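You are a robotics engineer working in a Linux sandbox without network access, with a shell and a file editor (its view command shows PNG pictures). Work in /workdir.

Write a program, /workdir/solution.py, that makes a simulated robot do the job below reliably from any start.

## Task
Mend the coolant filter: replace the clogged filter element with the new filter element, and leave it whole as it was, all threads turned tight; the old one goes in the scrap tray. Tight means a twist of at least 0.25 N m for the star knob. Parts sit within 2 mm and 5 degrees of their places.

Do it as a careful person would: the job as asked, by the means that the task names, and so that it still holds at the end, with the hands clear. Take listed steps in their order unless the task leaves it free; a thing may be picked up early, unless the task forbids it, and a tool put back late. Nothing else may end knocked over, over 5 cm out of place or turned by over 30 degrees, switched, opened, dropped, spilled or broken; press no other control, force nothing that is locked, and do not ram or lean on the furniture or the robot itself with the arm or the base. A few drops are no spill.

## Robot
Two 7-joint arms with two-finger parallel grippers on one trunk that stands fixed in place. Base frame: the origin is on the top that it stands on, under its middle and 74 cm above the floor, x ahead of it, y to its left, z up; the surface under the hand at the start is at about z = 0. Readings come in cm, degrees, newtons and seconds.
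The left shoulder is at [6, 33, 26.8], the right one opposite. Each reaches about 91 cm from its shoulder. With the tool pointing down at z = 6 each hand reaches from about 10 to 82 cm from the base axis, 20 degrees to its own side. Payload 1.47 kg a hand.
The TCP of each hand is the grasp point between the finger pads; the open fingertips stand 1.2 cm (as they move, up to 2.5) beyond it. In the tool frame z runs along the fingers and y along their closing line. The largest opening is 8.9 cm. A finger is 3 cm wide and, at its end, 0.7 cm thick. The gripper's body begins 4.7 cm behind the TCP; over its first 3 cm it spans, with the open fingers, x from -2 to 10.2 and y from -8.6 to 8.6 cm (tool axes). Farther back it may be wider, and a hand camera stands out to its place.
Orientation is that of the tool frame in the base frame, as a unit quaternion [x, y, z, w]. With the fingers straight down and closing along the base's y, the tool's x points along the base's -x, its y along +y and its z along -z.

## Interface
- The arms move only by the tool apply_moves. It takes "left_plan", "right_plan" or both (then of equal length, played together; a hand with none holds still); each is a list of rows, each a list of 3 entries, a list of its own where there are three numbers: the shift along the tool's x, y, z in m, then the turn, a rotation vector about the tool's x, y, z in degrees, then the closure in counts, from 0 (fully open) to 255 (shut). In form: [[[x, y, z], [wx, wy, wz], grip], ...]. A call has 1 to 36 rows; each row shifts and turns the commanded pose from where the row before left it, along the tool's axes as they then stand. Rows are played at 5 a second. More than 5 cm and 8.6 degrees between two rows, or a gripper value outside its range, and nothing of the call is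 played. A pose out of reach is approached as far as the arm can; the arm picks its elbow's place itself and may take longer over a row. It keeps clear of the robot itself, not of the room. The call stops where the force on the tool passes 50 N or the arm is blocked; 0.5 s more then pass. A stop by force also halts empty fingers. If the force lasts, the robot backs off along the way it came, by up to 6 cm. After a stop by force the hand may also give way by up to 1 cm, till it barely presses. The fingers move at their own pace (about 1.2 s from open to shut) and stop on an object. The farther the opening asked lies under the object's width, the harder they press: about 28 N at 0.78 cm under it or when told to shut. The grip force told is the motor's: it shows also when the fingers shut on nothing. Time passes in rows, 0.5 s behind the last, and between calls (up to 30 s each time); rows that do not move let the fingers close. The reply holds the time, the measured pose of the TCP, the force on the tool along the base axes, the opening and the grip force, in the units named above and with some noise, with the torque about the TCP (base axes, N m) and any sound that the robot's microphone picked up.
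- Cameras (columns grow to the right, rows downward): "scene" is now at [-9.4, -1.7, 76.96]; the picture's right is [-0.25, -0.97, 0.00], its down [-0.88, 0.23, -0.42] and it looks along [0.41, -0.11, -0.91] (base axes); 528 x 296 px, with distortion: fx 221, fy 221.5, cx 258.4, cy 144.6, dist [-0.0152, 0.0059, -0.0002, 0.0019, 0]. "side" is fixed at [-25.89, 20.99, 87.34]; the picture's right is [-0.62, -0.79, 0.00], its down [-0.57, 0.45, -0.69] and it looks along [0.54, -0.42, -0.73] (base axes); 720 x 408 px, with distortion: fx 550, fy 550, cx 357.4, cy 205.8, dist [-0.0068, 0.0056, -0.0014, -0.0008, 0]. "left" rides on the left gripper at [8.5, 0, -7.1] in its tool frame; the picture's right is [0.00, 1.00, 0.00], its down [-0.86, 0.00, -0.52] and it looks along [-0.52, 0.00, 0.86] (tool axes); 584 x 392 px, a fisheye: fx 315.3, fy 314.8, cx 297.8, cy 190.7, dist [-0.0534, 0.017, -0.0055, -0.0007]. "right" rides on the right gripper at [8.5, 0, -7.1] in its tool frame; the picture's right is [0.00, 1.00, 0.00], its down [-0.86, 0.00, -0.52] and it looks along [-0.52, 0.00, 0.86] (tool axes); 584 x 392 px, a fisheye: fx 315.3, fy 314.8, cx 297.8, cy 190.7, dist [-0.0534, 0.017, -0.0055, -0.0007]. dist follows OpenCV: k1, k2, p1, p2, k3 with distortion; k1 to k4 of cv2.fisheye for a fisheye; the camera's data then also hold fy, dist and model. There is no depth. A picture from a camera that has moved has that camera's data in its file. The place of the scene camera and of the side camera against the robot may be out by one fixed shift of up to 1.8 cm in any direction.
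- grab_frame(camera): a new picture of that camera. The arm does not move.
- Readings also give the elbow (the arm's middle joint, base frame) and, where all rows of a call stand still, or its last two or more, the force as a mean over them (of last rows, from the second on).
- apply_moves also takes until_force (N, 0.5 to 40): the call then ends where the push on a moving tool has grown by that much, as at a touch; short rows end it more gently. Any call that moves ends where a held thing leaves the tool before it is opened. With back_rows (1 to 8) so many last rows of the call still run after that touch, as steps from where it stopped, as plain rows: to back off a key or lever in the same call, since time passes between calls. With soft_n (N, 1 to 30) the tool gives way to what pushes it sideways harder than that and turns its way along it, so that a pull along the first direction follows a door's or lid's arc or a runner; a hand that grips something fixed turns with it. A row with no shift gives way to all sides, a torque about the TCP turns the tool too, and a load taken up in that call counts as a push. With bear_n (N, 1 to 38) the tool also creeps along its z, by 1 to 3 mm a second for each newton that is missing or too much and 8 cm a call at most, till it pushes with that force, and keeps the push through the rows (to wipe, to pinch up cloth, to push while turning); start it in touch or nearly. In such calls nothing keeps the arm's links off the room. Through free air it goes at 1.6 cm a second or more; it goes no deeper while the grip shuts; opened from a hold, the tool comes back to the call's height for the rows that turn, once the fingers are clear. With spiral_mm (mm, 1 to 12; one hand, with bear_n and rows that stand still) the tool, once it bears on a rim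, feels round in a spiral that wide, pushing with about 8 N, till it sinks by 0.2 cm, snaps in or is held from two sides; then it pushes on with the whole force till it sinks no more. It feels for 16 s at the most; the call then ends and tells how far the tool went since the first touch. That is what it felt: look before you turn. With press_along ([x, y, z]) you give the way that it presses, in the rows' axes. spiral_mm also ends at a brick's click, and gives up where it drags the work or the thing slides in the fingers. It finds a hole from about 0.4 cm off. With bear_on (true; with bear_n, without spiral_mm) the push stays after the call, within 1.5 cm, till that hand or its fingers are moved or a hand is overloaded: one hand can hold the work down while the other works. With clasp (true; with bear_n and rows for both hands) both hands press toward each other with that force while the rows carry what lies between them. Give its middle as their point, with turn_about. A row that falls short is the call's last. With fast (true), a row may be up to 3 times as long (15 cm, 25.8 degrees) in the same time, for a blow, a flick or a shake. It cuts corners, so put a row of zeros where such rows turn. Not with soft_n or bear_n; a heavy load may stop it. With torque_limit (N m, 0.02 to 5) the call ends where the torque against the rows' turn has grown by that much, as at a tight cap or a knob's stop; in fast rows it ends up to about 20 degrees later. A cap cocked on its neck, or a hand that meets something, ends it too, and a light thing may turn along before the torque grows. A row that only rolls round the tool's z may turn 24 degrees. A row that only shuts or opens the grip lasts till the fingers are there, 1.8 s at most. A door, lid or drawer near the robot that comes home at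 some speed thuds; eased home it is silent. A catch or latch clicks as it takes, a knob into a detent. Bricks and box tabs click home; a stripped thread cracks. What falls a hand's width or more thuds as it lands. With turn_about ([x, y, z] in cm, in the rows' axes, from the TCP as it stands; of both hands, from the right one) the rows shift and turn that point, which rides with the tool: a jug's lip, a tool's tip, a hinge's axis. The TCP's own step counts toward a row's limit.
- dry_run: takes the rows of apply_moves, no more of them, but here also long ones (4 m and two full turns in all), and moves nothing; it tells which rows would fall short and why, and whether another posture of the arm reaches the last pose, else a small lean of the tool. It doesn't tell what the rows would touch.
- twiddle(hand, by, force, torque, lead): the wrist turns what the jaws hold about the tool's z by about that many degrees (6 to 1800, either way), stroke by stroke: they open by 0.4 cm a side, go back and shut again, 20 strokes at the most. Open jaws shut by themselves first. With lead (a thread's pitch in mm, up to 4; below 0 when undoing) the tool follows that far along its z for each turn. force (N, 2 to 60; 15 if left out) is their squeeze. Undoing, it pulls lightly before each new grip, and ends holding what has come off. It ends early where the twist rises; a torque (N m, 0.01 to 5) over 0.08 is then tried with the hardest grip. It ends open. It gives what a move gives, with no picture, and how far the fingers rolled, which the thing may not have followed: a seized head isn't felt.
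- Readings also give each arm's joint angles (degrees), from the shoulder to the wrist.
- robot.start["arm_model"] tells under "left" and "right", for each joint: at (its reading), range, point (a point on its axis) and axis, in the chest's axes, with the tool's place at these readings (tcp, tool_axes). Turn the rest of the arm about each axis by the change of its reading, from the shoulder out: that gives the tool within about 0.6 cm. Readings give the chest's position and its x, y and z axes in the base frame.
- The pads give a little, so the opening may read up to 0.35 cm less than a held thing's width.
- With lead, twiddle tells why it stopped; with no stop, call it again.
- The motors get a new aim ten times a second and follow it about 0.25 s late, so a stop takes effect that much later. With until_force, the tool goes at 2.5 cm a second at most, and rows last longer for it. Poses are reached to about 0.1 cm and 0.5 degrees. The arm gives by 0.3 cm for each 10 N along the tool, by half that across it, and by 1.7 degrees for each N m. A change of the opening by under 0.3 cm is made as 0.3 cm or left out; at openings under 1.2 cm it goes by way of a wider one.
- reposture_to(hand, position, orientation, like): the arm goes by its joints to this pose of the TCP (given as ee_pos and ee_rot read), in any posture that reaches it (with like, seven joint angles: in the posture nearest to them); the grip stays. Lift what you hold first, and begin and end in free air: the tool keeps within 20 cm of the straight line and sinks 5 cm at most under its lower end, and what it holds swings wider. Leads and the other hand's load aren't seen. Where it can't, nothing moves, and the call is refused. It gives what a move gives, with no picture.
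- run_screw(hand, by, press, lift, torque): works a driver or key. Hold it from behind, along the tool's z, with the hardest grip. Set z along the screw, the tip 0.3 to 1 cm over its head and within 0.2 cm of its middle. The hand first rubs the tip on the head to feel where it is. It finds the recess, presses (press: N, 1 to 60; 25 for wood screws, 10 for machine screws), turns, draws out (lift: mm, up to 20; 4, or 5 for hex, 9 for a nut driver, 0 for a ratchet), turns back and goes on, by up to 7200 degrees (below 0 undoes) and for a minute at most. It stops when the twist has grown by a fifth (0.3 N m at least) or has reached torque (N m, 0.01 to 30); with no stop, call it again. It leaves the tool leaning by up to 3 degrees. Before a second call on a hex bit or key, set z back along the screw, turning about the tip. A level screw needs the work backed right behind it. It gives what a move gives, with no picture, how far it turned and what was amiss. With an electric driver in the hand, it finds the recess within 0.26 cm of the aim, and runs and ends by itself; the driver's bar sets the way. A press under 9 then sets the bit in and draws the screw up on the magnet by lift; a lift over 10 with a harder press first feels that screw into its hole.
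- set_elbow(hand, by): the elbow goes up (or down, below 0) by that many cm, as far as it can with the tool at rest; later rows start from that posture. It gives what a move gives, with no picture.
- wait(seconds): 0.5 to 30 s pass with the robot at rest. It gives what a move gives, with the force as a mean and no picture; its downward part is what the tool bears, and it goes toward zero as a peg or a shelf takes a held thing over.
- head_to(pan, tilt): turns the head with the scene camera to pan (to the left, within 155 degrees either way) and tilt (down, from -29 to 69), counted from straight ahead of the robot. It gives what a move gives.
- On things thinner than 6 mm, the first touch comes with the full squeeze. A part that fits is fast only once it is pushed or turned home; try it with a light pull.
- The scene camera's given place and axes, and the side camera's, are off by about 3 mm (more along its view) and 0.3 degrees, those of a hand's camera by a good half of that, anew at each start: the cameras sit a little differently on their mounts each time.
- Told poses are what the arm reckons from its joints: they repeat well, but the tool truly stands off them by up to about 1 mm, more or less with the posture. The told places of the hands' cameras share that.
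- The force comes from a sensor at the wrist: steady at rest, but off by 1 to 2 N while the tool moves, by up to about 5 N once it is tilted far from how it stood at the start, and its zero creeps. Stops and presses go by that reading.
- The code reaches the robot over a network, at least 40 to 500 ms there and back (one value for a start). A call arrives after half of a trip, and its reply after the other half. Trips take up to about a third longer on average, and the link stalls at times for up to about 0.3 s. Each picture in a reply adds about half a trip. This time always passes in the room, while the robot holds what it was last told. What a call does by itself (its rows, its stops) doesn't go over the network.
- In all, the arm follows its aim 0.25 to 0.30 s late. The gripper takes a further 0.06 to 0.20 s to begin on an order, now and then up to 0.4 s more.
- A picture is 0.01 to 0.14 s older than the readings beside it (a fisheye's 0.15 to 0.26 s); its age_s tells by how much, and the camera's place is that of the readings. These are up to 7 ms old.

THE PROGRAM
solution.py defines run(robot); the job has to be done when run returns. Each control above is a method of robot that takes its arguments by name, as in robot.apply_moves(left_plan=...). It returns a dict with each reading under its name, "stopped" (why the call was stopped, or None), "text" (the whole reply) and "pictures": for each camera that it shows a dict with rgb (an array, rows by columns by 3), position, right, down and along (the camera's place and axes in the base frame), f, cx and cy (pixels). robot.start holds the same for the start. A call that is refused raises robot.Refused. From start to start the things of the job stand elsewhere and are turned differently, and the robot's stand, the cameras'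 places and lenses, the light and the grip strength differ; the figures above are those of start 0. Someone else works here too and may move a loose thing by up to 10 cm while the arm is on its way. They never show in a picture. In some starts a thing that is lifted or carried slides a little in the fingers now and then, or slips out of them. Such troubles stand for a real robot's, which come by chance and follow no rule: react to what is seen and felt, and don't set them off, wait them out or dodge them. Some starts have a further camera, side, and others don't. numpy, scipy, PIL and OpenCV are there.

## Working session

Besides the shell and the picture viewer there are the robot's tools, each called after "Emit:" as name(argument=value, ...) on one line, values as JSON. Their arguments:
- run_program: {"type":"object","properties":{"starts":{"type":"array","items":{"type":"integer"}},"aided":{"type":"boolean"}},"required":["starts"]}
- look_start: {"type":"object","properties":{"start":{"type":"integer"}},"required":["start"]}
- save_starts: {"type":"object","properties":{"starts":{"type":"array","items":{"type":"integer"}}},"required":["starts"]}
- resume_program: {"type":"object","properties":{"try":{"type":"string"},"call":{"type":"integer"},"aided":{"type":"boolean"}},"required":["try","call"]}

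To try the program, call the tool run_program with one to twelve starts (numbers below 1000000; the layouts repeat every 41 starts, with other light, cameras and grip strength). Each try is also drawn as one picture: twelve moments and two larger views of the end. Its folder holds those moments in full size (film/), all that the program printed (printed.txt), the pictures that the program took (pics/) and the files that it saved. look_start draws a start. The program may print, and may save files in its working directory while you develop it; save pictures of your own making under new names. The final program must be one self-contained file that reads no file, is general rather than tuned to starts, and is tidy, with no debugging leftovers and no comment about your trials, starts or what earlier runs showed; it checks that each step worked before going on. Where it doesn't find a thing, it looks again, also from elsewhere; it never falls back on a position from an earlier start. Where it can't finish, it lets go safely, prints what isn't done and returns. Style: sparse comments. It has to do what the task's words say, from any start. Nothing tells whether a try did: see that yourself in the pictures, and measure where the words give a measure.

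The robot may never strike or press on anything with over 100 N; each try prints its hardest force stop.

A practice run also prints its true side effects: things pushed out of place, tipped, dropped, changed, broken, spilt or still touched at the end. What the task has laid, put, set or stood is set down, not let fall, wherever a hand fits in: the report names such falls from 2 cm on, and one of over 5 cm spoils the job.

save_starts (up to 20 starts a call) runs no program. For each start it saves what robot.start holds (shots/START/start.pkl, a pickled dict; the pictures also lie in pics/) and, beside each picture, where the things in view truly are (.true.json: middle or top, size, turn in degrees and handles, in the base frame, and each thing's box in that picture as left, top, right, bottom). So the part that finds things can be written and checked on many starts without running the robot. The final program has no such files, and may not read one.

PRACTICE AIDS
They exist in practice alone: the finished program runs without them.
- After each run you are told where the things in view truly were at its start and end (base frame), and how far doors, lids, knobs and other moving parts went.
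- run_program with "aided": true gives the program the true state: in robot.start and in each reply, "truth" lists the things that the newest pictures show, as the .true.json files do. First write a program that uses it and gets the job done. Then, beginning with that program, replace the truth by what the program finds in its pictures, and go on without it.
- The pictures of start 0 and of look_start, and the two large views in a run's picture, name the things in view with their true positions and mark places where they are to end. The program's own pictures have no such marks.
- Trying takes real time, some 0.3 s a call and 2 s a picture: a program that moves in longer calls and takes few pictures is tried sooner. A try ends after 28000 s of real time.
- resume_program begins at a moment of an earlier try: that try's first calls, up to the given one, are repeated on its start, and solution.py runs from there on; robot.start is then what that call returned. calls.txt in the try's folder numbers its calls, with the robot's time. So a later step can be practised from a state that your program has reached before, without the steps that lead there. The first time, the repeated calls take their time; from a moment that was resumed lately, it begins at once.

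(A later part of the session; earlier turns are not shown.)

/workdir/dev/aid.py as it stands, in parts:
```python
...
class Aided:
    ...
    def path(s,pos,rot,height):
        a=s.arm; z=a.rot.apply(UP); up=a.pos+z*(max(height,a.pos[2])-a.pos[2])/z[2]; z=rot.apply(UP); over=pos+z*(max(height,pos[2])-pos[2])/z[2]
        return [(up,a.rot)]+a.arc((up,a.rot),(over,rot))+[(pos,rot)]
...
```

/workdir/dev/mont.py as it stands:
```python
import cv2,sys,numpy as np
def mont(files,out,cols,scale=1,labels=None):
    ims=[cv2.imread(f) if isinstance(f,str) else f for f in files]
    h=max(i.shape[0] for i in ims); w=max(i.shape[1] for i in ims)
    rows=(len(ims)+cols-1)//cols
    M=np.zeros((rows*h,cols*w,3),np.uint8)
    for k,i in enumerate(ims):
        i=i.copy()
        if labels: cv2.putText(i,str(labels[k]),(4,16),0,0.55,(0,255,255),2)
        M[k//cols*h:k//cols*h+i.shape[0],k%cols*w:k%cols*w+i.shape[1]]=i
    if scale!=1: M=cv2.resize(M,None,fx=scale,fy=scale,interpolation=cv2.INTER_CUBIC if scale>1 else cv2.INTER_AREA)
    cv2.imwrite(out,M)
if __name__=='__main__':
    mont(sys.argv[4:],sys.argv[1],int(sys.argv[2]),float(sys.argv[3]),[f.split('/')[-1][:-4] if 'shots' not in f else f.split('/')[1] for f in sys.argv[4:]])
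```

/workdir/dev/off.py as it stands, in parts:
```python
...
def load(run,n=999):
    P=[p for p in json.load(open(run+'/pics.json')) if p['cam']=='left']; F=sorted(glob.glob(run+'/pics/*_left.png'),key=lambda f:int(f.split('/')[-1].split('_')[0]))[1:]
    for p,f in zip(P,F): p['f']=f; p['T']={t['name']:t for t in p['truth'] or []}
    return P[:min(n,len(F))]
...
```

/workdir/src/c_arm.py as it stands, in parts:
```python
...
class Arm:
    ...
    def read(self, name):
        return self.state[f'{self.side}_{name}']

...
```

Emit:
run_program(starts=[11,21,23,24,27,29,33,34,35,37,38,16], aided=true)

```text
start 11: the program ran to its end; ended at 526 s after 297 calls; force stops 0; side effects: none; picture: runs/024_start11/film.png
truly, at the start (base frame, cm): new filter element middle [10.3, -13.8, 3.2], turned -79.0 degrees; filter bowl middle [24.5, -5.5, 8.1], turned -90.0 degrees; sealing collar middle [24.5, -5.5, 13.2], turned -90.0 degrees; star knob middle [24.5, -5.5, 14.8], turned -90.0 degrees; filter scrap top [25.4, -26.3, 0.4], turned -105.0 degrees; leaflet middle [55.1, -5.9, 13.3], turned -74.0 degrees; white air tube middle [33.5, -47.3, 0.4]; red air tube middle [33.5, -52.8, 0.4]; white plug middle [47.9, -47.5, 0.6], turned -90.0 degrees; scrap tray middle [25.4, -26.3, 1.5], turned -105.0 degrees; red plug middle [47.9, -53.0, 0.6], turned -90.0 degrees; yellow air tube middle [33.5, -58.3, 0.4]; white plug middle [19.1, -47.5, 0.6], turned -90.0 degrees; yellow plug middle [47.9, -58.5, 0.6], turned -90.0 degrees; red plug middle [19.1, -53.0, 0.6], turned -90.0 degrees
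truly, at the end (base frame, cm): new filter element middle [24.5, -5.5, 7.3], turned -58.0 degrees; element retainer middle [24.4, -5.5, 11.0], turned -76.0 degrees; filter bowl middle [38.4, -6.6, 3.6], turned -14.0 degrees; sealing collar middle [38.0, -6.0, 0.4], turned -178.0 degrees; star knob middle [35.0, -15.0, 1.3], turned -58.0 degrees; clogged filter element middle [25.5, -26.5, 3.6], turned -97.0 degrees; filter scrap top [25.4, -26.5, 0.4], turned -105.0 degrees; leaflet middle [57.8, -5.2, 13.3], turned -79.0 degrees; scrap tray middle [25.4, -26.5, 1.5], turned -105.0 degrees
Trying again: the left arm was stopped on its way
Stopped: cannot find the filter bowl
Not done: fit the filter bowl; fit the sealing collar; fit the star knob; check that the clogged element is in

start 21: the program ran to its end; ended at 835 s after 431 calls; force stops 0; side effects: none; picture: runs/024_start21/film.png
truly, at the start (base frame, cm): new filter element middle [11.4, -6.5, 3.2], turned -19.0 degrees; filter bowl middle [24.5, -5.5, 8.1], turned -90.0 degrees; sealing collar middle [24.5, -5.5, 13.2], turned -90.0 degrees; star knob middle [24.5, -5.5, 14.8], turned -90.0 degrees; filter scrap top [33.4, -23.8, 0.4], turned -116.0 degrees; scrap tray middle [33.4, -23.8, 1.5], turned -116.0 degrees; leaflet middle [58.6, -14.2, 13.3], turned -87.0 degrees; white air tube middle [33.5, -47.3, 0.4]; white plug middle [47.9, -47.5, 0.6], turned -90.0 degrees; red air tube middle [33.5, -52.8, 0.4]; white plug middle [19.1, -47.5, 0.6], turned -90.0 degrees; red plug middle [47.9, -53.0, 0.6], turned -90.0 degrees; red plug middle [19.1, -53.0, 0.6], turned -90.0 degrees
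truly, at the end (base frame, cm): new filter element middle [24.5, -5.5, 7.3], turned 0.0 degrees; filter bowl middle [24.5, -5.5, 8.1], turned -90.0 degrees; sealing collar middle [24.6, -5.5, 13.2], turned -88.0 degrees; star knob middle [24.5, -5.5, 14.8], turned 148.0 degrees; clogged filter element middle [33.5, -24.5, 3.6], turned -90.0 degrees; filter scrap top [33.4, -23.9, 0.4], turned -116.0 degrees; scrap tray middle [33.4, -23.9, 1.5], turned -116.0 degrees; leaflet middle [58.6, -14.2, 13.3], turned -87.0 degrees; white air tube middle [33.5, -47.3, 0.4]; white plug middle [19.1, -47.5, 0.6], turned -90.0 degrees
Trying again: the left arm was stopped on its way
The filter has its new element, and the knob is tight.

start 23: the program ran to its end; ended at 542 s after 320 calls; force stops 0; side effects: none; picture: runs/024_start23/film.png
truly, at the start (base frame, cm): new filter element middle [7.7, -9.4, 3.2], turned -175.0 degrees; filter bowl middle [19.5, -0.5, 8.1], turned -90.0 degrees; sealing collar middle [19.5, -0.5, 13.2], turned -90.0 degrees; star knob middle [19.5, -0.5, 14.8], turned -90.0 degrees; filter scrap top [23.1, -18.3, 0.4], turned -79.0 degrees; leaflet middle [57.2, -18.7, 13.3], turned -93.0 degrees; white air tube middle [28.5, -42.3, 0.4]; white plug middle [42.9, -42.5, 0.6], turned -90.0 degrees; scrap tray middle [23.1, -18.3, 1.5], turned -79.0 degrees; red air tube middle [28.5, -47.8, 0.4]; red plug middle [42.9, -48.0, 0.6], turned -90.0 degrees; white plug middle [14.1, -42.5, 0.6], turned -90.0 degrees; yellow air tube middle [28.5, -53.3, 0.4]; yellow plug middle [42.9, -53.5, 0.6], turned -90.0 degrees; red plug middle [14.1, -48.0, 0.6], turned -90.0 degrees
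truly, at the end (base frame, cm): new filter element middle [19.5, -0.5, 7.3], turned -154.0 degrees; filter bowl middle [19.5, -0.5, 8.1], turned -90.0 degrees; sealing collar middle [19.5, -0.5, 13.2], turned -91.0 degrees; star knob middle [19.5, -0.5, 14.8], turned 45.0 degrees; clogged filter element middle [23.0, -18.5, 3.6], turned -94.0 degrees; filter scrap top [23.1, -18.6, 0.4], turned -79.0 degrees; scrap tray middle [23.1, -18.6, 1.5], turned -79.0 degrees; white air tube middle [28.5, -42.3, 0.4]; white plug middle [14.1, -42.5, 0.6], turned -90.0 degrees; leaflet middle [57.2, -18.7, 13.3], turned -93.0 degrees; red air tube middle [28.5, -47.8, 0.4]; red plug middle [14.1, -48.0, 0.6], turned -90.0 degrees; white plug middle [42.9, -42.5, 0.6], turned -90.0 degrees
Trying again: the left arm was stopped on its way
The filter has its new element, and the knob is tight.

start 24: the program ran to its end; ended at 1365 s after 559 calls; force stops 0; side effects: filter knob on the floor; picture: runs/024_start24/film.png
truly, at the start (base frame, cm): new filter element middle [16.9, -20.8, 3.2], turned 154.0 degrees; filter bowl middle [24.5, -5.5, 8.1], turned -90.0 degrees; sealing collar middle [24.5, -5.5, 13.2], turned -90.0 degrees; star knob middle [24.5, -5.5, 14.8], turned -90.0 degrees; filter scrap top [29.2, -21.6, 0.4], turned -88.0 degrees; leaflet middle [51.0, -1.8, 13.3], turned -102.0 degrees; red air tube middle [33.5, -52.8, 0.4]; yellow air tube middle [33.5, -58.3, 0.4]; white air tube middle [33.5, -47.3, 0.4]; scrap tray middle [29.2, -21.6, 1.5], turned -88.0 degrees; red plug middle [47.9, -53.0, 0.6], turned -90.0 degrees; yellow plug middle [47.9, -58.5, 0.6], turned -90.0 degrees; white plug middle [47.9, -47.5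, 0.6], turned -90.0 degrees; red plug middle [19.1, -53.0, 0.6], turned -90.0 degrees; yellow plug middle [19.1, -58.5, 0.6], turned -90.0 degrees; white plug middle [19.1, -47.5, 0.6], turned -90.0 degrees
truly, at the end (base frame, cm): new filter element middle [24.5, -5.5, 7.3], turned 168.0 degrees; filter bowl middle [24.5, -5.5, 8.1], turned -76.0 degrees; sealing collar middle [24.6, -5.5, 13.2], turned -87.0 degrees; star knob middle [-18.7, -58.2, -72.5], turned -158.0 degrees; clogged filter element middle [29.5, -22.0, 3.6], turned -92.0 degrees; filter scrap top [29.3, -21.7, 0.4], turned -88.0 degrees; scrap tray middle [29.3, -21.7, 1.5], turned -88.0 degrees; leaflet middle [56.4, -2.9, 13.3], turned -106.0 degrees
Trying again: the left arm was stopped on its way
Trying again: the star knob is out of reach
Trying again: the star knob is out of reach
CAP reached

start 27: the program ran to its end; ended at 852 s after 443 calls; force stops 0; side effects: none; picture: runs/024_start27/film.png
truly, at the start (base frame, cm): new filter element middle [11.1, -11.7, 3.2], turned -162.0 degrees; filter bowl middle [19.5, -0.5, 8.1], turned -90.0 degrees; sealing collar middle [19.5, -0.5, 13.2], turned -90.0 degrees; star knob middle [19.5, -0.5, 14.8], turned -90.0 degrees; filter scrap top [27.6, -17.4, 0.4], turned -100.0 degrees; leaflet middle [51.0, -5.6, 13.3], turned -87.0 degrees; white air tube middle [28.5, -42.3, 0.4]; white plug middle [42.9, -42.5, 0.6], turned -90.0 degrees; scrap tray middle [27.6, -17.4, 1.5], turned -100.0 degrees; red air tube middle [28.5, -47.8, 0.4]; red plug middle [42.9, -48.0, 0.6], turned -90.0 degrees; white plug middle [14.1, -42.5, 0.6], turned -90.0 degrees; yellow air tube middle [28.5, -53.3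, 0.4]; yellow plug middle [42.9, -53.5, 0.6], turned -90.0 degrees; red plug middle [14.1, -48.0, 0.6], turned -90.0 degrees
truly, at the end (base frame, cm): new filter element middle [19.5, -0.5, 7.3], turned -143.0 degrees; filter bowl middle [19.5, -0.5, 8.1], turned -90.0 degrees; sealing collar middle [19.5, -0.5, 13.2], turned -86.0 degrees; star knob middle [19.5, -0.5, 14.8], turned -51.0 degrees; clogged filter element middle [28.0, -18.0, 3.6], turned -88.0 degrees; filter scrap top [27.7, -17.5, 0.4], turned -100.0 degrees; scrap tray middle [27.7, -17.5, 1.5], turned -100.0 degrees; leaflet middle [51.0, -5.6, 13.3], turned -87.0 degrees; white air tube middle [28.5, -42.3, 0.4]; white plug middle [14.1, -42.5, 0.6], turned -90.0 degrees; white plug middle [42.9, -42.5, 0.6], turned -90.0 degrees; red air tube middle [28.5, -47.8, 0.4]; red plug middle [14.1, -48.0, 0.6], turned -90.0 degrees; red plug middle [42.9, -48.0, 0.6], turned -90.0 degrees
Trying again: the left arm was stopped on its way
Trying again: the sealing collar slipped out
The filter has its new element, and the knob is tight.

start 29: the program ran to its end; ended at 570 s after 311 calls; force stops 0; side effects: none; picture: runs/024_start29/film.png
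truly, at the start (base frame, cm): new filter element middle [16.8, -11.1, 3.2], turned 10.0 degrees; filter bowl middle [29.5, -10.5, 8.1], turned -90.0 degrees; sealing collar middle [29.5, -10.5, 13.2], turned -90.0 degrees; star knob middle [29.5, -10.5, 14.8], turned -90.0 degrees; filter scrap top [23.4, -28.9, 0.4], turned -85.0 degrees; leaflet middle [60.3, -6.8, 13.3], turned -104.0 degrees; scrap tray middle [23.4, -28.9, 1.5], turned -85.0 degrees
truly, at the end (base frame, cm): new filter element middle [29.5, -10.6, 7.3], turned 25.0 degrees; filter bowl middle [29.5, -10.6, 8.1], turned -90.0 degrees; sealing collar middle [29.6, -10.6, 13.2], turned -85.0 degrees; star knob middle [29.5, -10.5, 14.8], turned 48.0 degrees; clogged filter element middle [23.4, -29.6, 3.6], turned -103.0 degrees; filter scrap top [23.5, -29.1, 0.4], turned -85.0 degrees; scrap tray middle [23.5, -29.1, 1.5], turned -85.0 degrees; leaflet middle [60.3, -6.8, 13.3], turned -104.0 degrees
The filter has its new element, and the knob is tight.

start 33: the program ran to its end; ended at 883 s after 483 calls; force stops 0; side effects: none; picture: runs/024_start33/film.png
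truly, at the start (base frame, cm): new filter element middle [14.7, -14.9, 3.2], turned 103.0 degrees; filter bowl middle [19.5, -0.5, 8.1], turned -90.0 degrees; sealing collar middle [19.5, -0.5, 13.2], turned -90.0 degrees; star knob middle [19.5, -0.5, 14.8], turned -90.0 degrees; filter scrap top [29.8, -14.4, 0.4], turned -98.0 degrees; leaflet middle [55.8, -14.0, 13.3], turned -85.0 degrees; scrap tray middle [29.8, -14.4, 1.5], turned -98.0 degrees; white plug middle [42.9, -42.5, 0.6], turned -90.0 degrees; white air tube middle [28.5, -42.3, 0.4]
truly, at the end (base frame, cm): new filter element middle [19.5, -0.6, 7.3], turned 126.0 degrees; filter bowl middle [19.5, -0.5, 8.1], turned -90.0 degrees; sealing collar middle [19.5, -0.5, 13.2], turned -92.0 degrees; star knob middle [19.5, -0.5, 14.8], turned 44.0 degrees; clogged filter element middle [30.0, -14.5, 3.6], turned -85.0 degrees; filter scrap top [29.9, -14.5, 0.4], turned -98.0 degrees; scrap tray middle [29.9, -14.5, 1.5], turned -98.0 degrees; leaflet middle [55.8, -14.0, 13.3], turned -85.0 degrees; white air tube middle [28.5, -42.3, 0.4]; white plug middle [42.9, -42.5, 0.6], turned -90.0 degrees; white plug middle [14.1, -42.5, 0.6], turned -90.0 degrees; red air tube middle [28.5, -47.8, 0.4]
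Trying again: the left arm was stopped on its way
Trying again: element retainer: it sits badly in the fingers
Trying again: element retainer: it sits badly in the fingers
The filter has its new element, and the knob is tight.

start 34: the program ran to its end; ended at 1011 s after 473 calls; force stops 0; side effects: none; picture: runs/024_start34/film.png
truly, at the start (base frame, cm): new filter element middle [2.3, -15.9, 3.2], turned -153.0 degrees; filter bowl middle [19.5, -0.5, 8.1], turned -90.0 degrees; sealing collar middle [19.5, -0.5, 13.2], turned -90.0 degrees; star knob middle [19.5, -0.5, 14.8], turned -90.0 degrees; filter scrap top [22.7, -16.6, 0.4], turned -158.0 degrees; leaflet middle [55.6, -15.6, 13.3], turned -82.0 degrees; red plug middle [42.9, -48.0, 0.6], turned -90.0 degrees; white plug middle [42.9, -42.5, 0.6], turned -90.0 degrees; yellow plug middle [42.9, -53.5, 0.6], turned -90.0 degrees
truly, at the end (base frame, cm): new filter element middle [19.5, -0.5, 7.3], turned -150.0 degrees; filter bowl middle [19.5, -0.5, 8.1], turned -114.0 degrees; sealing collar middle [19.6, -0.5, 13.2], turned -92.0 degrees; star knob middle [19.5, -0.5, 14.8], turned -33.0 degrees; clogged filter element middle [23.1, -17.0, 3.6], turned -93.0 degrees; filter scrap top [22.8, -16.8, 0.4], turned -158.0 degrees; scrap tray middle [22.8, -16.8, 1.5], turned -158.0 degrees; leaflet middle [55.6, -15.6, 13.3], turned -82.0 degrees; white air tube middle [28.5, -42.3, 0.4]; white plug middle [14.1, -42.5, 0.6], turned -90.0 degrees; red air tube middle [28.5, -47.8, 0.4]; white plug middle [42.9, -42.5, 0.6], turned -90.0 degrees; red plug middle [14.1, -48.0, 0.6], turned -90.0 degrees
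Trying again: the left arm was stopped on its way
The filter has its new element, and the knob is tight.

start 35: the program ran to its end; ended at 1097 s after 569 calls; force stops 0; side effects: none; picture: runs/024_start35/film.png
truly, at the start (base frame, cm): new filter element middle [9.2, -10.2, 3.2], turned 34.0 degrees; filter bowl middle [19.5, -0.5, 8.1], turned -90.0 degrees; sealing collar middle [19.5, -0.5, 13.2], turned -90.0 degrees; star knob middle [19.5, -0.5, 14.8], turned -90.0 degrees; filter scrap top [23.8, -17.1, 0.4], turned -69.0 degrees; leaflet middle [50.0, -2.1, 13.3], turned -102.0 degrees; white plug middle [42.9, -42.5, 0.6], turned -90.0 degrees; white air tube middle [28.5, -42.3, 0.4]; scrap tray middle [23.8, -17.1, 1.5], turned -69.0 degrees; red plug middle [42.9, -48.0, 0.6], turned -90.0 degrees; red air tube middle [28.5, -47.8, 0.4]; white plug middle [14.1, -42.5, 0.6], turned -90.0 degrees; yellow air tube middle [28.5, -53.3, 0.4]; yellow plug middle [42.9, -53.5, 0.6], turned -90.0 degrees; red plug middle [14.1, -48.0, 0.6], turned -90.0 degrees
truly, at the end (base frame, cm): new filter element middle [19.5, -0.5, 7.3], turned 52.0 degrees; filter bowl middle [19.5, -0.5, 8.1], turned 11.0 degrees; sealing collar middle [19.5, -0.5, 13.2], turned -98.0 degrees; star knob middle [19.5, -0.5, 14.8], turned -71.0 degrees; clogged filter element middle [24.1, -17.5, 3.6], turned -93.0 degrees; filter scrap top [23.8, -17.2, 0.4], turned -69.0 degrees; scrap tray middle [23.8, -17.2, 1.5], turned -69.0 degrees; leaflet middle [50.1, -2.1, 13.3], turned -102.0 degrees; white air tube middle [28.5, -42.3, 0.4]; white plug middle [14.1, -42.5, 0.6], turned -90.0 degrees; red air tube middle [28.5, -47.8,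 0.4]; white plug middle [42.9, -42.5, 0.6], turned -90.0 degrees; red plug middle [14.1, -48.0, 0.6], turned -90.0 degrees
Trying again: the left arm was stopped on its way
Trying again: the left arm was stopped on its way
Trying again: filter bowl: the fingers met something
Trying again: the left arm was stopped on its way
The filter has its new element, and the knob is tight.

start 37: the program ran to its end; ended at 3 s after 2 calls; force stops 0; side effects: none; picture: runs/024_start37/film.png
truly, at the start (base frame, cm): new filter element middle [1.7, -13.0, 3.2], turned -93.0 degrees; filter bowl middle [19.5, -0.5, 8.1], turned -90.0 degrees; sealing collar middle [19.5, -0.5, 13.2], turned -90.0 degrees; star knob middle [19.5, -0.5, 14.8], turned -90.0 degrees; filter scrap top [29.7, -18.9, 0.4], turned -78.0 degrees; leaflet middle [55.1, -7.3, 13.3], turned -85.0 degrees; scrap tray middle [29.7, -18.9, 1.5], turned -78.0 degrees; white plug middle [42.9, -42.5, 0.6], turned -90.0 degrees; white air tube middle [28.5, -42.3, 0.4]; red plug middle [42.9, -48.0, 0.6], turned -90.0 degrees; red air tube middle [28.5, -47.8, 0.4]; yellow plug middle [42.9, -53.5, 0.6], turned -90.0 degrees; yellow air tube middle [28.5, -53.3, 0.4]; white plug middle [14.1, -42.5, 0.6], turned -90.0 degrees
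truly, at the end (base frame, cm): new filter element middle [1.7, -13.0, 3.2], turned -93.0 degrees; filter bowl middle [19.5, -0.5, 8.1], turned -90.0 degrees; sealing collar middle [19.5, -0.5, 13.2], turned -90.0 degrees; star knob middle [19.5, -0.5, 14.8], turned -90.0 degrees; filter scrap top [29.7, -18.9, 0.4], turned -78.0 degrees; leaflet middle [55.1, -7.3, 13.3], turned -85.0 degrees; scrap tray middle [29.7, -18.9, 1.5], turned -78.0 degrees; white plug middle [42.9, -42.5, 0.6], turned -90.0 degrees; white air tube middle [28.5, -42.3, 0.4]; red plug middle [42.9, -48.0, 0.6], turned -90.0 degrees; red air tube middle [28.5, -47.8, 0.4]; yellow plug middle [42.9, -53.5, 0.6], turned -90.0 degrees; yellow air tube middle [28.5, -53.3, 0.4]; white plug middle [14.1, -42.5, 0.6], turned -90.0 degrees
Stopped: it found no way there; nothing moved
Not done: find the filter, the tray and the new element; take off the star knob; take off the sealing collar;

start 38: the program ran to its end; ended at 656 s after 332 calls; force stops 0; side effects: none; picture: runs/024_start38/film.png
truly, at the start (base frame, cm): new filter element middle [13.2, -18.0, 3.2], turned 76.0 degrees; filter bowl middle [19.5, -0.5, 8.1], turned -90.0 degrees; sealing collar middle [19.5, -0.5, 13.2], turned -90.0 degrees; star knob middle [19.5, -0.5, 14.8], turned -90.0 degrees; filter scrap top [30.9, -16.3, 0.4], turned -97.0 degrees; white air tube middle [28.5, -42.3, 0.4]; white plug middle [42.9, -42.5, 0.6], turned -90.0 degrees; scrap tray middle [30.9, -16.3, 1.5], turned -97.0 degrees; leaflet middle [53.3, -10.9, 13.3], turned -82.0 degrees; red air tube middle [28.5, -47.8, 0.4]; red plug middle [42.9, -48.0, 0.6], turned -90.0 degrees; white plug middle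 [14.1, -42.5, 0.6], turned -90.0 degrees; yellow air tube middle [28.5, -53.3, 0.4]; yellow plug middle [42.9, -53.5, 0.6], turned -90.0 degrees; red plug middle [14.1, -48.0, 0.6], turned -90.0 degrees
truly, at the end (base frame, cm): new filter element middle [19.5, -0.5, 7.3], turned 90.0 degrees; filter bowl middle [19.5, -0.6, 8.1], turned -86.0 degrees; sealing collar middle [19.5, -0.5, 13.2], turned -107.0 degrees; star knob middle [19.5, -0.5, 14.8], turned 39.0 degrees; clogged filter element middle [31.6, -16.5, 3.6], turned -85.0 degrees; filter scrap top [31.0, -16.4, 0.4], turned -97.0 degrees; scrap tray middle [31.0, -16.4, 1.5], turned -97.0 degrees; leaflet middle [53.3, -10.9, 13.3], turned -82.0 degrees; white air tube middle [28.5, -42.3, 0.4]; white plug middle [42.9, -42.5, 0.6], turned -90.0 degrees; white plug middle [14.1, -42.5, 0.6], turned -90.0 degrees; red air tube middle [28.5, -47.8, 0.4]; red plug middle [42.9, -48.0, 0.6], turned -90.0 degrees
Trying again: the left arm was stopped on its way
Trying again: the left arm was stopped on its way
The filter has its new element, and the knob is tight.

start 16: the program ran to its end; ended at 691 s after 342 calls; force stops 0; side effects: none; picture: runs/024_start16/film.png
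truly, at the start (base frame, cm): new filter element middle [8.0, -8.2, 3.2], turned 127.0 degrees; filter bowl middle [24.5, -5.5, 8.1], turned -90.0 degrees; sealing collar middle [24.5, -5.5, 13.2], turned -90.0 degrees; star knob middle [24.5, -5.5, 14.8], turned -90.0 degrees; filter scrap top [31.0, -22.0, 0.4], turned -103.0 degrees; leaflet middle [57.3, -11.4, 13.3], turned -78.0 degrees; white air tube middle [33.5, -47.3, 0.4]; red air tube middle [33.5, -52.8, 0.4]; yellow air tube middle [33.5, -58.3, 0.4]; white plug middle [47.9, -47.5, 0.6], turned -90.0 degrees; red plug middle [47.9, -53.0, 0.6], turned -90.0 degrees; scrap tray middle [31.0, -22.0, 1.5], turned -103.0 degrees; yellow plug middle [47.9, -58.5, 0.6], turned -90.0 degrees; white plug middle [19.1, -47.5, 0.6], turned -90.0 degrees; red plug middle [19.1, -53.0, 0.6], turned -90.0 degrees; yellow plug middle [19.1, -58.5, 0.6], turned -90.0 degrees
truly, at the end (base frame, cm): new filter element middle [24.5, -5.5, 7.3], turned 150.0 degrees; filter bowl middle [24.5, -5.5, 8.1], turned -90.0 degrees; sealing collar middle [24.5, -5.6, 13.2], turned -87.0 degrees; star knob middle [24.5, -5.5, 14.8], turned 47.0 degrees; clogged filter element middle [31.6, -22.5, 3.6], turned -91.0 degrees; filter scrap top [31.1, -22.1, 0.4], turned -103.0 degrees; scrap tray middle [31.1, -22.1, 1.5], turned -103.0 degrees; leaflet middle [57.3, -11.4, 13.3], turned -78.0 degrees; white air tube middle [33.5, -47.3, 0.4]; white plug middle [19.1, -47.5, 0.6], turned -90.0 degrees
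Trying again: the left arm was stopped on its way
The filter has its new element, and the knob is tight.
```

```bash
cd /workdir; cut -c1-330 runs/024_start37/log.txt; python3 -c "
import pickle;s=pickle.load(open('shots/37/start.pkl','rb'));print({k:v for k,v in s.items() if 'right_' in k and 'force' not in k})"; echo; sed -n '/STEP 7/,$p' runs/024_start11/notes.txt | cut -c1-170 | head -50
```

```text
# STEP 0 find the filter, the tray and the new element  real 0
# drops planned {3}
1 attempt<rise<reposture<choose_arm apply r  t 2.9 [36.36, -40.84, 39.72] F [0.12, 0.05, 0.02] Tz 0.0 w 8.87 0.0 J [-57, -35, 27, 116, 15, 96, 148] 
2 reposture<choose_arm<find_filter<look_round reposture_to REFUSED it found no way there; nothing moved
# END real 12 {'apply_moves': 3} cpu 3
{'right_ee_pos': [36.34, -40.85, 39.72], 'right_ee_rot': [0.0, 1.0, 0.0, 0.0], 'right_ft_torque': [0.0, 0.0, 0.0], 'right_gripper_width': 8.87, 'right_joint angles': [-56.8, -35.4, 27.1, 116.1, 15.4, 96.1, 147.5], 'right_elbow': [0.78, -20.71, 53.41]}

[186 t316] STEP 7 fit the element retainer  real 643
[190 t325]   confirm element retainer True [ 16.12 -10.01   1.  ] err [ 0.12 -0.11 -0.  ] tilt 0/0
[194 t331]   took element retainer w 2.15 [ 16.15 -10.03   1.  ] err [ 0.05 -0.03 -0.  ] tilt 0/0 seen-taken [-0.03 -0.05 -0.05] 1.5
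[198 t336]   load element retainer w 2.15 [24.55 -5.53 16.59] err [ 0.05 -0.03 -0.01] tilt 0/1  
[207 t354]   confirm element retainer True [24.58 -5.57 11.  ] err [ 0.18 -0.07  0.  ] tilt 0/0
[207 t354] STEP 8 fit the filter bowl  real 737
[211 t362]   confirm filter bowl True [35.03  1.95  4.7 ] err [ 0.03 -0.05 -0.  ] tilt 0/0
[218 t372]   took filter bowl w 5.8 [35.06  1.92  4.7 ] err [ 0.06 -0.08  0.  ] tilt 0/0 seen-taken [ 0.12  0.   -0.25] 0.6
[223 t383] DROP filter bowl at [30.12 -2.25 23.72]
Trying again: the left arm was stopped on its way
[244 t421]   inspect filter bowl [37.47 -8.1   4.7 ] -> 0.0 [38.01 -8.51  4.7 ] err [-0.39 -1.91  1.1 ] tilt 0/90
[253 t441]   inspect filter bowl [38.92 -4.79  4.7 ] -> 0.0 [38.32 -7.51  4.7 ] err [-0.08 -0.91  1.1 ] tilt 0/90
[283 t494]   inspect filter bowl [56.57 -9.88  4.7 ] -> 0.0 [56.76 -9.92  4.7 ] err [18.36 -3.32  1.1 ] tilt 180/90
[296 t521]   inspect filter bowl [ 58.8 -12.6   2.9] -> 0.0 [ 56.62 -11.51   4.7 ] err [18.22 -4.91  1.1 ] tilt 180/90
Stopped: cannot find the filter bowl
Not done: fit the filter bowl; fit the sealing collar; fit the star knob; check that the clogged element is in the tray
[297 t526] END real 1067 {'apply_moves': 695, 'reposture_to': 6, 'dry_run': 84, 'grab_frame': 159, 'wait': 3, 'set_elbow': 1} cpu 76
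```

```bash
cd /workdir && sed -n '/DROP/,$p' runs/024_start24/notes.txt | cut -c1-170 | head -40; grep -l 'leant\|blocked' runs/024_*/log.txt
```

```text
[81 t162] DROP star knob at [19.74 -8.8  18.48]
Trying again: the left arm was stopped on its way
[100 t212]   inspect star knob [ 22.12 -11.15   1.84] -> 0.0 [ 21.99 -11.11   2.05] err [40.69 47.09 74.55] tilt 91/48
[100 t212]   inspect star knob [51.01  8.21  1.84] -> 0.95 [51.03  8.35  1.76] err [69.73 66.55 74.26] tilt 96/48
[100 t212] seek star knob [51.03  8.35  1.76] err [69.73 66.55 74.26] tilt 96/48
[100 t212] STEP 2 take off the sealing collar  real 407
[104 t232]   confirm sealing collar True [24.52 -5.53 13.2 ] err [ 0.02 -0.03  0.  ] tilt 0/0
[111 t243]   took sealing collar w 2.2 [24.47 -5.55 13.2 ] err [-0.03 -0.05  0.  ] tilt 0/0 seen-taken [-0.1  -0.02  0.04] 2.2
[115 t249]   load sealing collar w 2.2 [ 12.95 -11.99   7.48] err [ 0.05  0.01 -0.02] tilt 0/0  
[120 t256]   confirm sealing collar True [ 13.04 -11.96   0.4 ] err [ 0.04 -0.06  0.  ] tilt 0/0
[120 t256] STEP 3 take off the filter bowl  real 481
[124 t261]   confirm filter bowl True [24.52 -5.53  8.1 ] err [ 0.02 -0.03  0.  ] tilt 0/0
[131 t273]   took filter bowl w 5.8 [24.52 -5.53  8.1 ] err [ 0.02 -0.03 -0.  ] tilt 0/0 seen-taken [ 0.1  -0.04 -0.28] 0.6
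[135 t284]   load filter bowl w 5.8 [34.94  0.02 11.69] err [-0.06  0.02 -0.01] tilt 0/0  
[140 t291]   confirm filter bowl True [35.13 -0.02  4.7 ] err [ 0.03 -0.02  0.  ] tilt 0/0
[140 t291] STEP 4 take off the element retainer  real 548
[144 t298]   confirm element retainer True [24.52 -5.53 11.  ] err [ 0.02 -0.03  0.  ] tilt 0/0
[151 t309]   took element retainer w 2.09 [24.55 -5.51 11.  ] err [ 0.05 -0.01 -0.  ] tilt 0/0 seen-taken [-0.1  -0.02  0.  ] 0.1
[155 t317]   load element retainer w 2.09 [15.05 -6.88  7.89] err [ 0.05  0.02 -0.01] tilt 0/0  
[160 t324]   confirm element retainer True [14.99 -6.98  1.  ] err [-0.01  0.02  0.  ] tilt 0/0
[160 t324] STEP 5 put the clogged element in the tray  real 614
[164 t329]   confirm clogged filter element True [24.52 -5.53  7.3 ] err [ 0.02 -0.03  0.  ] tilt 0/0
[171 t341]   took clogged filter element w 4.32 [24.54 -5.52  7.3 ] err [ 0.04 -0.02  0.  ] tilt 0/0 seen-taken [ 0.02 -0.02 -0.18] 0.9
[175 t354]   load clogged filter element w 4.32 [ 29.51 -22.03  10.59] err [ 0.01 -0.03 -0.01] tilt 0/0  
[180 t363]   confirm clogged filter element True [ 29.55 -22.03   3.6 ] err [ 0.05 -0.03 -0.  ] tilt 0/0
[180 t363] STEP 6 fit the new filter element  real 708
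[183 t368]   confirm new filter element True [ 16.93 -20.79   3.2 ] err [0.03 0.01 0.  ] tilt 0/0
[189 t378]   took new filter element w 4.32 [ 16.9  -20.79   3.2 ] err [0.   0.01 0.  ] tilt 0/0 seen-taken [ 0.03 -0.03 -0.22] 1.2
[193 t384]   load new filter element w 4.32 [24.53 -5.5  18.8 ] err [0.03 0.   0.  ] tilt 0/0  
[200 t398]   confirm new filter element True [24.52 -5.53  7.3 ] err [ 0.02 -0.03  0.  ] tilt 0/0
[200 t398] STEP 7 fit the element retainer  real 785
[204 t406]   confirm element retainer True [15.   -6.99  1.  ] err [-0.    0.01 -0.  ] tilt 0/0
[208 t412]   took element retainer w 2.03 [15.01 -6.98  1.  ] err [0.01 0.02 0.  ] tilt 0/0 seen-taken [-0.4  -0.    0.28] 1.4
[212 t418]   load element retainer w 2.03 [24.54 -5.46 16.58] err [-0.06  0.04 -0.02] tilt 0/0  
[219 t429]   confirm element retainer True [24.52 -5.53 11.  ] err [0.02 0.07 0.  ] tilt 0/0
[219 t429] STEP 8 fit the filter bowl  real 849
[223 t437]   confirm filter bowl True [35.12 -0.01  4.7 ] err [ 0.02 -0.01 -0.  ] tilt 0/0
[230 t449]   took filter bowl w 5.69 [35.12 -0.05  4.7 ] err [ 0.02 -0.05 -0.  ] tilt 0/0 seen-taken [ 0.1  -0.01 -0.28] 0.4
[234 t457]   load filter bowl w 5.69 [24.51 -5.59 20.25] err [ 0.01  0.01 -0.05] tilt 0/0  
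[243 t490]   confirm filter bowl True [24.52 -5.53  8.1 ] err [ 0.02 -0.03  0.  ] tilt 0/0
runs/024_start35/log.txt
```

```bash
cd /workdir && grep 'leant\|blocked' runs/024_start35/log.txt | cut -c1-400; python3 - <<'E'
import json,glob
for r in ('024_start11','024_start24'):
    last=None
    for p in json.load(open(f'runs/{r}/pics.json')):
        for t in p['truth'] or []:
            if t['name']=='leaflet' and t['centre']!=last:
                if last is None: print(t)
                last=t['centre']; print(r,p['n'],p['label'],last,p['state']['left_ee_pos'])
E
python3 - <<'E'
import sys; sys.path.insert(0,'/workdir/dev'); import os; os.chdir('/workdir')
exec(open('dev/off.py').read())
P=load('runs/024_start11'); Q=load('runs/024_start24')
a=[p for p in P if 225<p['n']<256]; print([p['n'] for p in a])
b=[p for p in Q if 88<p['n']<101]; print([p['n'] for p in b])
ims=[cv2.imread(p['f']) for p in (a[3],a[-2],b[-2],b[-1])]
cv2.imwrite('v/a.png',np.vstack([np.hstack(ims[:2]),np.hstack(ims[2:])]))
E
```

```text
269 attempt<release<lower_onto<set_down apply l  t 489.6 [10.69, -16.44, 5.37] F [0.0, 0.9, -0.2] Tz 0.03 w 8.88 0.1 J [62, 65, 16, 58, 18, 109, -147] stops so far: 1 / stopped in row 1 (left hand): the arm was blocked (hand on the robot's body); the commanded pose is now the measured one
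{'name': 'leaflet', 'centre': [55.1, -5.9, 13.3], 'size': [42.0, 19.3, 26.5], 'yaw': -74.0, 'tilt': 0, 'foot_top_z': [0.0, 26.5]}
024_start11 7 look<look_past_load<survey<find_filter [55.1, -5.9, 13.3] [24.69, -5.17, 33.99]
024_start11 227 look<look_past_load<survey<seek [57.8, -5.2, 13.3] [30.11, -2.23, 29.95]
{'name': 'leaflet', 'centre': [51.0, -1.8, 13.3], 'size': [42.0, 19.3, 26.5], 'yaw': -102.0, 'tilt': 0, 'foot_top_z': [0.0, 26.5]}
024_start24 7 look<look_past_load<survey<find_filter [51.0, -1.8, 13.3] [24.7, -5.46, 34.05]
024_start24 271 look<confirm<approach<grasp [54.8, -3.3, 13.3] [49.09, 11.0, 7.29]
024_start24 303 look<confirm<approach<grasp [57.0, -4.7, 13.3] [51.53, -32.35, 5.39]
024_start24 311 look<look_past_load<survey<seek [56.4, -2.9, 13.3] [40.05, -11.43, 29.99]
[227, 230, 233, 236, 240, 244, 247, 250, 253]
[91, 94, 97, 100]
```

View /workdir/v/a.png

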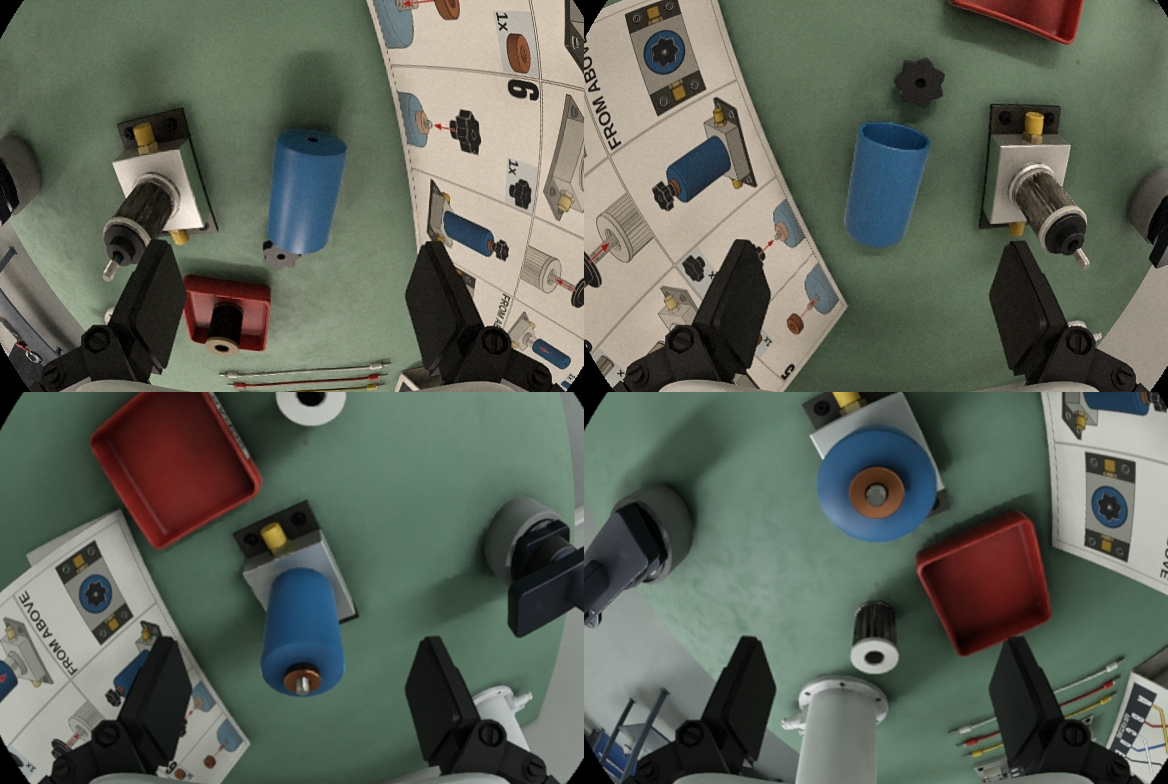

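```bash
cd /workdir && sed -n '/DROP/,$p' runs/024_start35/notes.txt | cut -c1-150 | grep -v 'confirm.*True\|took\|  load' | head -40; echo ======; sed -n '/DROP/,$p' runs/024_start33/notes.txt | cut -c1-170 | head -24
```

```text
[222 t396] DROP filter bowl at [23.45  1.33 23.66]
Trying again: the left arm was stopped on its way
[243 t439]   inspect filter bowl [34.62 -2.43  2.9 ] -> 1.23 [34.63 -2.5   2.89] err [ 0.03  0.   -0.01] tilt 90/90
[243 t439] seek filter bowl [34.63 -2.5   2.89] err [ 0.03  0.   -0.01] tilt 90/90
[244 t439]     move 27.4 polar [ 45. -51.   4. 129. -20.] overhang -20
[256 t462]     move 13.5 polar [  50.  -85.    6. -136.   60.] overhang -38
Trying again: the left arm was stopped on its way
Trying again: filter bowl: the fingers met something
[307 t549] STEP 9 fit the sealing collar  real 1093
[332 t589] STEP 10 fit the star knob  real 1175
[336 t596]   confirm star knob False [31.08  5.95  1.25] err [ 7.08 -9.05 -0.05] tilt 0/180
[356 t654]   inspect star knob [24.39 14.68  1.45] -> 1.21 [24.04 15.    1.24] err [ 0.04 -0.   -0.06] tilt 180/180
[356 t654] seek star knob [24.04 15.    1.24] err [ 0.04 -0.   -0.06] tilt 180/180
[358 t660]     move 44.9 polar [ 25. -45.   3.   0. -30.] overhang -18
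[382 t692]     move 24.9 polar [ 50. -87.   3. 107.  60.] overhang -19
Trying again: the left arm was stopped on its way
[397 t716]     move 13.0 polar [ 49. -85.   3. 105. -20.] overhang -27
[405 t726]   confirm star knob False [  9.95 -15.99   1.84] err [-0.75  0.21 -0.06] tilt 90/90
[427 t781]   inspect star knob [ 10.71 -16.15   1.84] -> 1.07 [ 10.69 -16.23   1.87] err [-0.01 -0.03 -0.03] tilt 90/90
[427 t781] seek star knob [ 10.69 -16.23   1.87] err [-0.01 -0.03 -0.03] tilt 90/90
[428 t781]     move 18.5 polar [ 49. -84.   3. 125. -32.] overhang -27
[433 t795]   confirm star knob False [ 10.69 -16.23   1.87] err [-0.01 -0.03 -0.03] tilt 90/90
[456 t849]   inspect star knob [ 10.77 -16.15   1.84] -> 1.06 [ 10.68 -16.23   1.8 ] err [-0.02 -0.03 -0.1 ] tilt 90/90
[456 t849] seek star knob [ 10.68 -16.23   1.8 ] err [-0.02 -0.03 -0.1 ] tilt 90/90
[457 t849]     move 23.3 polar [ 49. -84.   3. -74.  45.] overhang -29
[472 t879]     move 11.7 polar [ 49. -85.   2.  60.  -3.] overhang -28
[482 t899]   confirm star knob False [ 10.   -16.02   1.45] err [-0.3   0.18 -0.05] tilt 49/48
[503 t950]   inspect star knob [ 10.39 -16.4    1.45] -> 1.17 [ 10.34 -16.15   1.43] err [ 0.04  0.05 -0.07] tilt 51/48
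[503 t950] seek star knob [ 10.34 -16.15   1.43] err [ 0.04  0.05 -0.07] tilt 51/48
[504 t950]     move 4.6 polar [ 49. -87.   3.  90.  51.] overhang -20
[564 t1090] STEP 11 check that the clogged element is in the tray  real 2090
The filter has its new element, and the knob is tight.
[569 t1097] END real 2102 {'apply_moves': 1345, 'reposture_to': 15, 'dry_run': 198, 'grab_frame': 271, 'wait': 4, 'set_elbow': 22} cpu 191
======
[227 t410] DROP element retainer at [40.92 22.45 18.92]
Trying again: the left arm was stopped on its way
[246 t459]   inspect element retainer [46.84 36.83  1.46] -> 1.25 [46.76 36.82  1.37] err [ 0.06  0.02 -0.03] tilt 127/128
[246 t459] seek element retainer [46.76 36.82  1.37] err [ 0.06  0.02 -0.03] tilt 127/128
[247 t459]     move 27.2 polar [ 41.   6.   3. -38. -32.] overhang -13
[252 t472]   confirm element retainer True [46.6  36.91  1.37] err [-0.1   0.11 -0.03] tilt 128/128
[262 t486]   confirm element retainer True [46.64 37.01  1.37] err [-0.16  0.11 -0.03] tilt 128/128
Trying again: element retainer: it sits badly in the fingers
[268 t493]     move 37.2 polar [ 41.   6.   3. -39. -32.] overhang -13
[272 t502]   confirm element retainer True [46.64 36.99  1.37] err [-0.16  0.09 -0.03] tilt 128/128
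[282 t516]   confirm element retainer True [46.72 37.    1.37] err [-0.08  0.1  -0.03] tilt 128/128
Trying again: element retainer: it sits badly in the fingers
[288 t524]     move 47.0 polar [ 41.   6.   2. -21.   0.] overhang -10
[291 t531]   confirm element retainer True [46.82 36.88  1.37] err [ 0.02 -0.02 -0.03] tilt 129/128
[298 t541]   took element retainer w 3.72 [46.83 36.94  1.37] err [-0.07  0.04 -0.03] tilt 129/128 seen-taken [-0.27  0.    0.05] 1.4
[300 t542]     move 4.6 polar [ 49. -77.   3.  -0.   1.] overhang -27
[303 t554]   load element retainer w 3.72 [ 17.05 -15.02   8.39] err [-0.05  0.08 -0.11] tilt 128/127  
[308 t560]   confirm element retainer True [ 16.96 -15.1    1.46] err [-0.04  0.    0.06] tilt 130/128
[309 t560]     move 22.0 polar [ 49. -77.   3.   0. -32.] overhang -33
[314 t566]   confirm element retainer True [ 16.97 -15.01   1.46] err [-0.03  0.09  0.06] tilt 128/128
[321 t576]   took element retainer w 3.72 [ 16.89 -15.02   1.46] err [-0.01  0.08  0.06] tilt 128/128 seen-taken [-0.06  0.04  0.03] -1.5
[323 t579]     move 11.9 polar [ 49. -86.   3. 107.  60.] overhang -19
[331 t595]   load element retainer w 3.72 [ 10.98 -15.05   9.74] err [-0.02 -0.05 -0.16] tilt 37/36  
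[336 t601]   confirm element retainer False [ 10.91 -15.     1.28] err [2.11 1.3  0.28] tilt 26/0
```

```bash
cd /workdir && for r in 38 27 34 21 16 23 29; do echo "== $r"; grep -v 'confirm.*True\|took\|STEP\|tray\|axis\|planned' runs/024_start$r/notes.txt | grep -v '  load.*[0-9]  $' | cut -c1-140 | head -14; done
```

```text
== 38
Trying again: the left arm was stopped on its way
[119 t228]   inspect sealing collar [29.39 -2.53  0.4 ] -> 1.33 [29.4  -2.55  0.38] err [ 0.    0.05 -0.02] tilt 0/0
[119 t228] seek sealing collar [29.4  -2.55  0.38] err [ 0.    0.05 -0.02] tilt 0/0
[151 t286] DROP element retainer at [ 20.02 -11.84  18.91]
Trying again: the left arm was stopped on its way
[170 t346]   inspect element retainer [ 20.15 -10.29   1.28] -> 1.33 [ 19.99 -10.25   1.  ] err [-0.01  0.05  0.  ] tilt 0/0
[170 t346] seek element retainer [ 19.99 -10.25   1.  ] err [-0.01  0.05  0.  ] tilt 0/0
The filter has its new element, and the knob is tight.
[332 t656] END real 1270 {'apply_moves': 845, 'reposture_to': 9, 'dry_run': 96, 'grab_frame': 163, 'wait': 6, 'set_elbow': 3} cpu 98
== 27
[80 t161] DROP star knob at [27.57 -3.24 18.57]
Trying again: the left arm was stopped on its way
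[99 t209]   inspect star knob [37.86  4.42  1.84] -> 1.2 [37.81  4.42  1.24] err [ 0.01  0.02 -0.06] tilt 180/180
[99 t209] seek star knob [37.81  4.42  1.24] err [ 0.01  0.02 -0.06] tilt 180/180
[191 t362]   load new filter element w 4.19 [19.58 -0.73 18.33] err [-0.02 -0.03  0.03] tilt 0/0 SLID 
Trying again: the sealing collar slipped out
[277 t523]   inspect sealing collar [32.14 -3.55  0.4 ] -> 1.32 [32.01 -3.56  0.38] err [ 0.01  0.04 -0.02] tilt 0/0
[277 t523] seek sealing collar [32.01 -3.56  0.38] err [ 0.01  0.04 -0.02] tilt 0/0
[300 t556]     move 49.1 polar [ 43. -42.   3.  91.  60.] overhang -32
[316 t583]     move 13.9 polar [ 49. -81.   3. -74. -30.] overhang -26
[331 t609]     move 11.9 polar [ 48. -79.   3. 104. -20.] overhang -26
[337 t622]   confirm star knob False [ 15.24 -14.44   1.84] err [ 0.34  0.16 -0.06] tilt 89/90
[357 t676]   inspect star knob [ 14.95 -14.6    1.84] -> 1.04 [ 14.96 -14.58   1.84] err [ 0.06  0.02 -0.06] tilt 89/90
[357 t676] seek star knob [ 14.96 -14.58   1.84] err [ 0.06  0.02 -0.06] tilt 89/90
== 34
[121 t241] DROP filter bowl at [29.4   5.34 23.52]
Trying again: the left arm was stopped on its way
[140 t275]   inspect filter bowl [26.65  3.06  4.7 ] -> 1.18 [26.64  3.05  4.72] err [0.04 0.05 0.02] tilt 0/0
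[140 t275] seek filter bowl [26.64  3.05  4.72] err [0.04 0.05 0.02] tilt 0/0
[207 t404]   confirm element retainer False [36.98 14.12  1.  ] err [-6.82  3.92 -0.  ] tilt 0/0
[226 t460]   inspect element retainer [43.85 10.44  1.28] -> 1.29 [43.83 10.28  1.  ] err [ 0.03  0.08 -0.  ] tilt 0/0
[226 t460] seek element retainer [43.83 10.28  1.  ] err [ 0.03  0.08 -0.  ] tilt 0/0
[285 t571]   load sealing collar w 2.2 [19.57 -0.49 15.83] err [-0.03  0.01  0.03] tilt 4/0 SLID 
[296 t589]   confirm star knob False [31.09  6.06  1.25] err [-15.51  -9.74  -0.65] tilt 0/90
[315 t649]   inspect star knob [46.85 15.84  1.84] -> 1.04 [46.65 15.85  1.84] err [ 0.05  0.05 -0.06] tilt 91/90
[315 t649] seek star knob [46.65 15.85  1.84] err [ 0.05  0.05 -0.06] tilt 91/90
[316 t649]     move 18.8 polar [ 44. -23.   3. 129. -20.] overhang -14
[321 t667]   confirm star knob False [46.65 15.85  1.84] err [ 0.05  0.05 -0.06] tilt 91/90
[342 t718]   inspect star knob [46.6  15.81  1.84] -> 1.05 [46.66 15.86  1.81] err [ 0.06  0.06 -0.09] tilt 91/90
== 21
[141 t246] DROP element retainer at [40.    8.1  13.41]
Trying again: the left arm was stopped on its way
[160 t292]   inspect element retainer [27.4   0.53  1.46] -> 0.73 [26.81  0.28  1.56] err [-24.39 -28.62   0.16] tilt 122/128
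[169 t319]   inspect element retainer [51.28 28.9   1.46] -> 1.16 [51.21 28.9   1.36] err [ 0.01 -0.   -0.04] tilt 128/128
[169 t319] seek element retainer [51.21 28.9   1.36] err [ 0.01 -0.   -0.04] tilt 128/128
[209 t397]     move 51.2 polar [45. -5.  2.  9.  0.] overhang -8
[221 t417]     move 11.9 polar [ 46. -83.   3.  75.  -0.] overhang -20
[230 t436]     move 23.1 polar [  46.  -82.    3. -106.  -32.] overhang -21
[244 t460]     move 16.4 polar [ 47. -18.   3.  62.  60.] overhang -20
[257 t483]   confirm element retainer False [52.   19.04  1.28] err [1.4  1.94 0.28] tilt 26/0
[280 t530]   inspect element retainer [50.61 17.03  1.  ] -> 1.32 [50.66 17.12  1.  ] err [0.06 0.02 0.  ] tilt 0/0
[280 t530] seek element retainer [50.66 17.12  1.  ] err [0.06 0.02 0.  ] tilt 0/0
[352 t648]   confirm star knob False [37.12 -9.02  1.25] err [-5.78  4.48 -0.05] tilt 0/0
[371 t695]   inspect star knob [ 42.94 -13.54   1.25] -> 1.27 [ 42.88 -13.45   1.24] err [-0.02  0.05 -0.06] tilt 0/0
== 16
[201 t378] DROP element retainer at [ 22.32 -14.56  18.95]
Trying again: the left arm was stopped on its way
[220 t441]   inspect element retainer [ 21.27 -17.42   1.  ] -> 1.29 [ 21.3  -17.41   1.  ] err [-0.1  -0.01 -0.  ] tilt 0/0
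[220 t441] seek element retainer [ 21.3  -17.41   1.  ] err [-0.1  -0.01 -0.  ] tilt 0/0
The filter has its new element, and the knob is tight.
[342 t691] END real 1303 {'apply_moves': 914, 'reposture_to': 6, 'dry_run': 89, 'grab_frame': 169, 'wait': 3} cpu 85
== 23
[121 t205] DROP filter bowl at [36.   11.   23.52]
Trying again: the left arm was stopped on its way
[141 t238]   inspect filter bowl [33.11  7.91  4.7 ] -> 1.28 [33.19  7.92  4.72] err [-0.01  0.02  0.02] tilt 0/0
[141 t238] seek filter bowl [33.19  7.92  4.72] err [-0.01  0.02  0.02] tilt 0/0
The filter has its new element, and the knob is tight.
[320 t542] END real 1087 {'apply_moves': 778, 'reposture_to': 7, 'dry_run': 57, 'grab_frame': 137, 'wait': 4, 'set_elbow': 1} cpu 60
== 29
The filter has its new element, and the knob is tight.
[311 t570] END real 1107 {'apply_moves': 822, 'reposture_to': 8, 'dry_run': 51, 'grab_frame': 145} cpu 52
```

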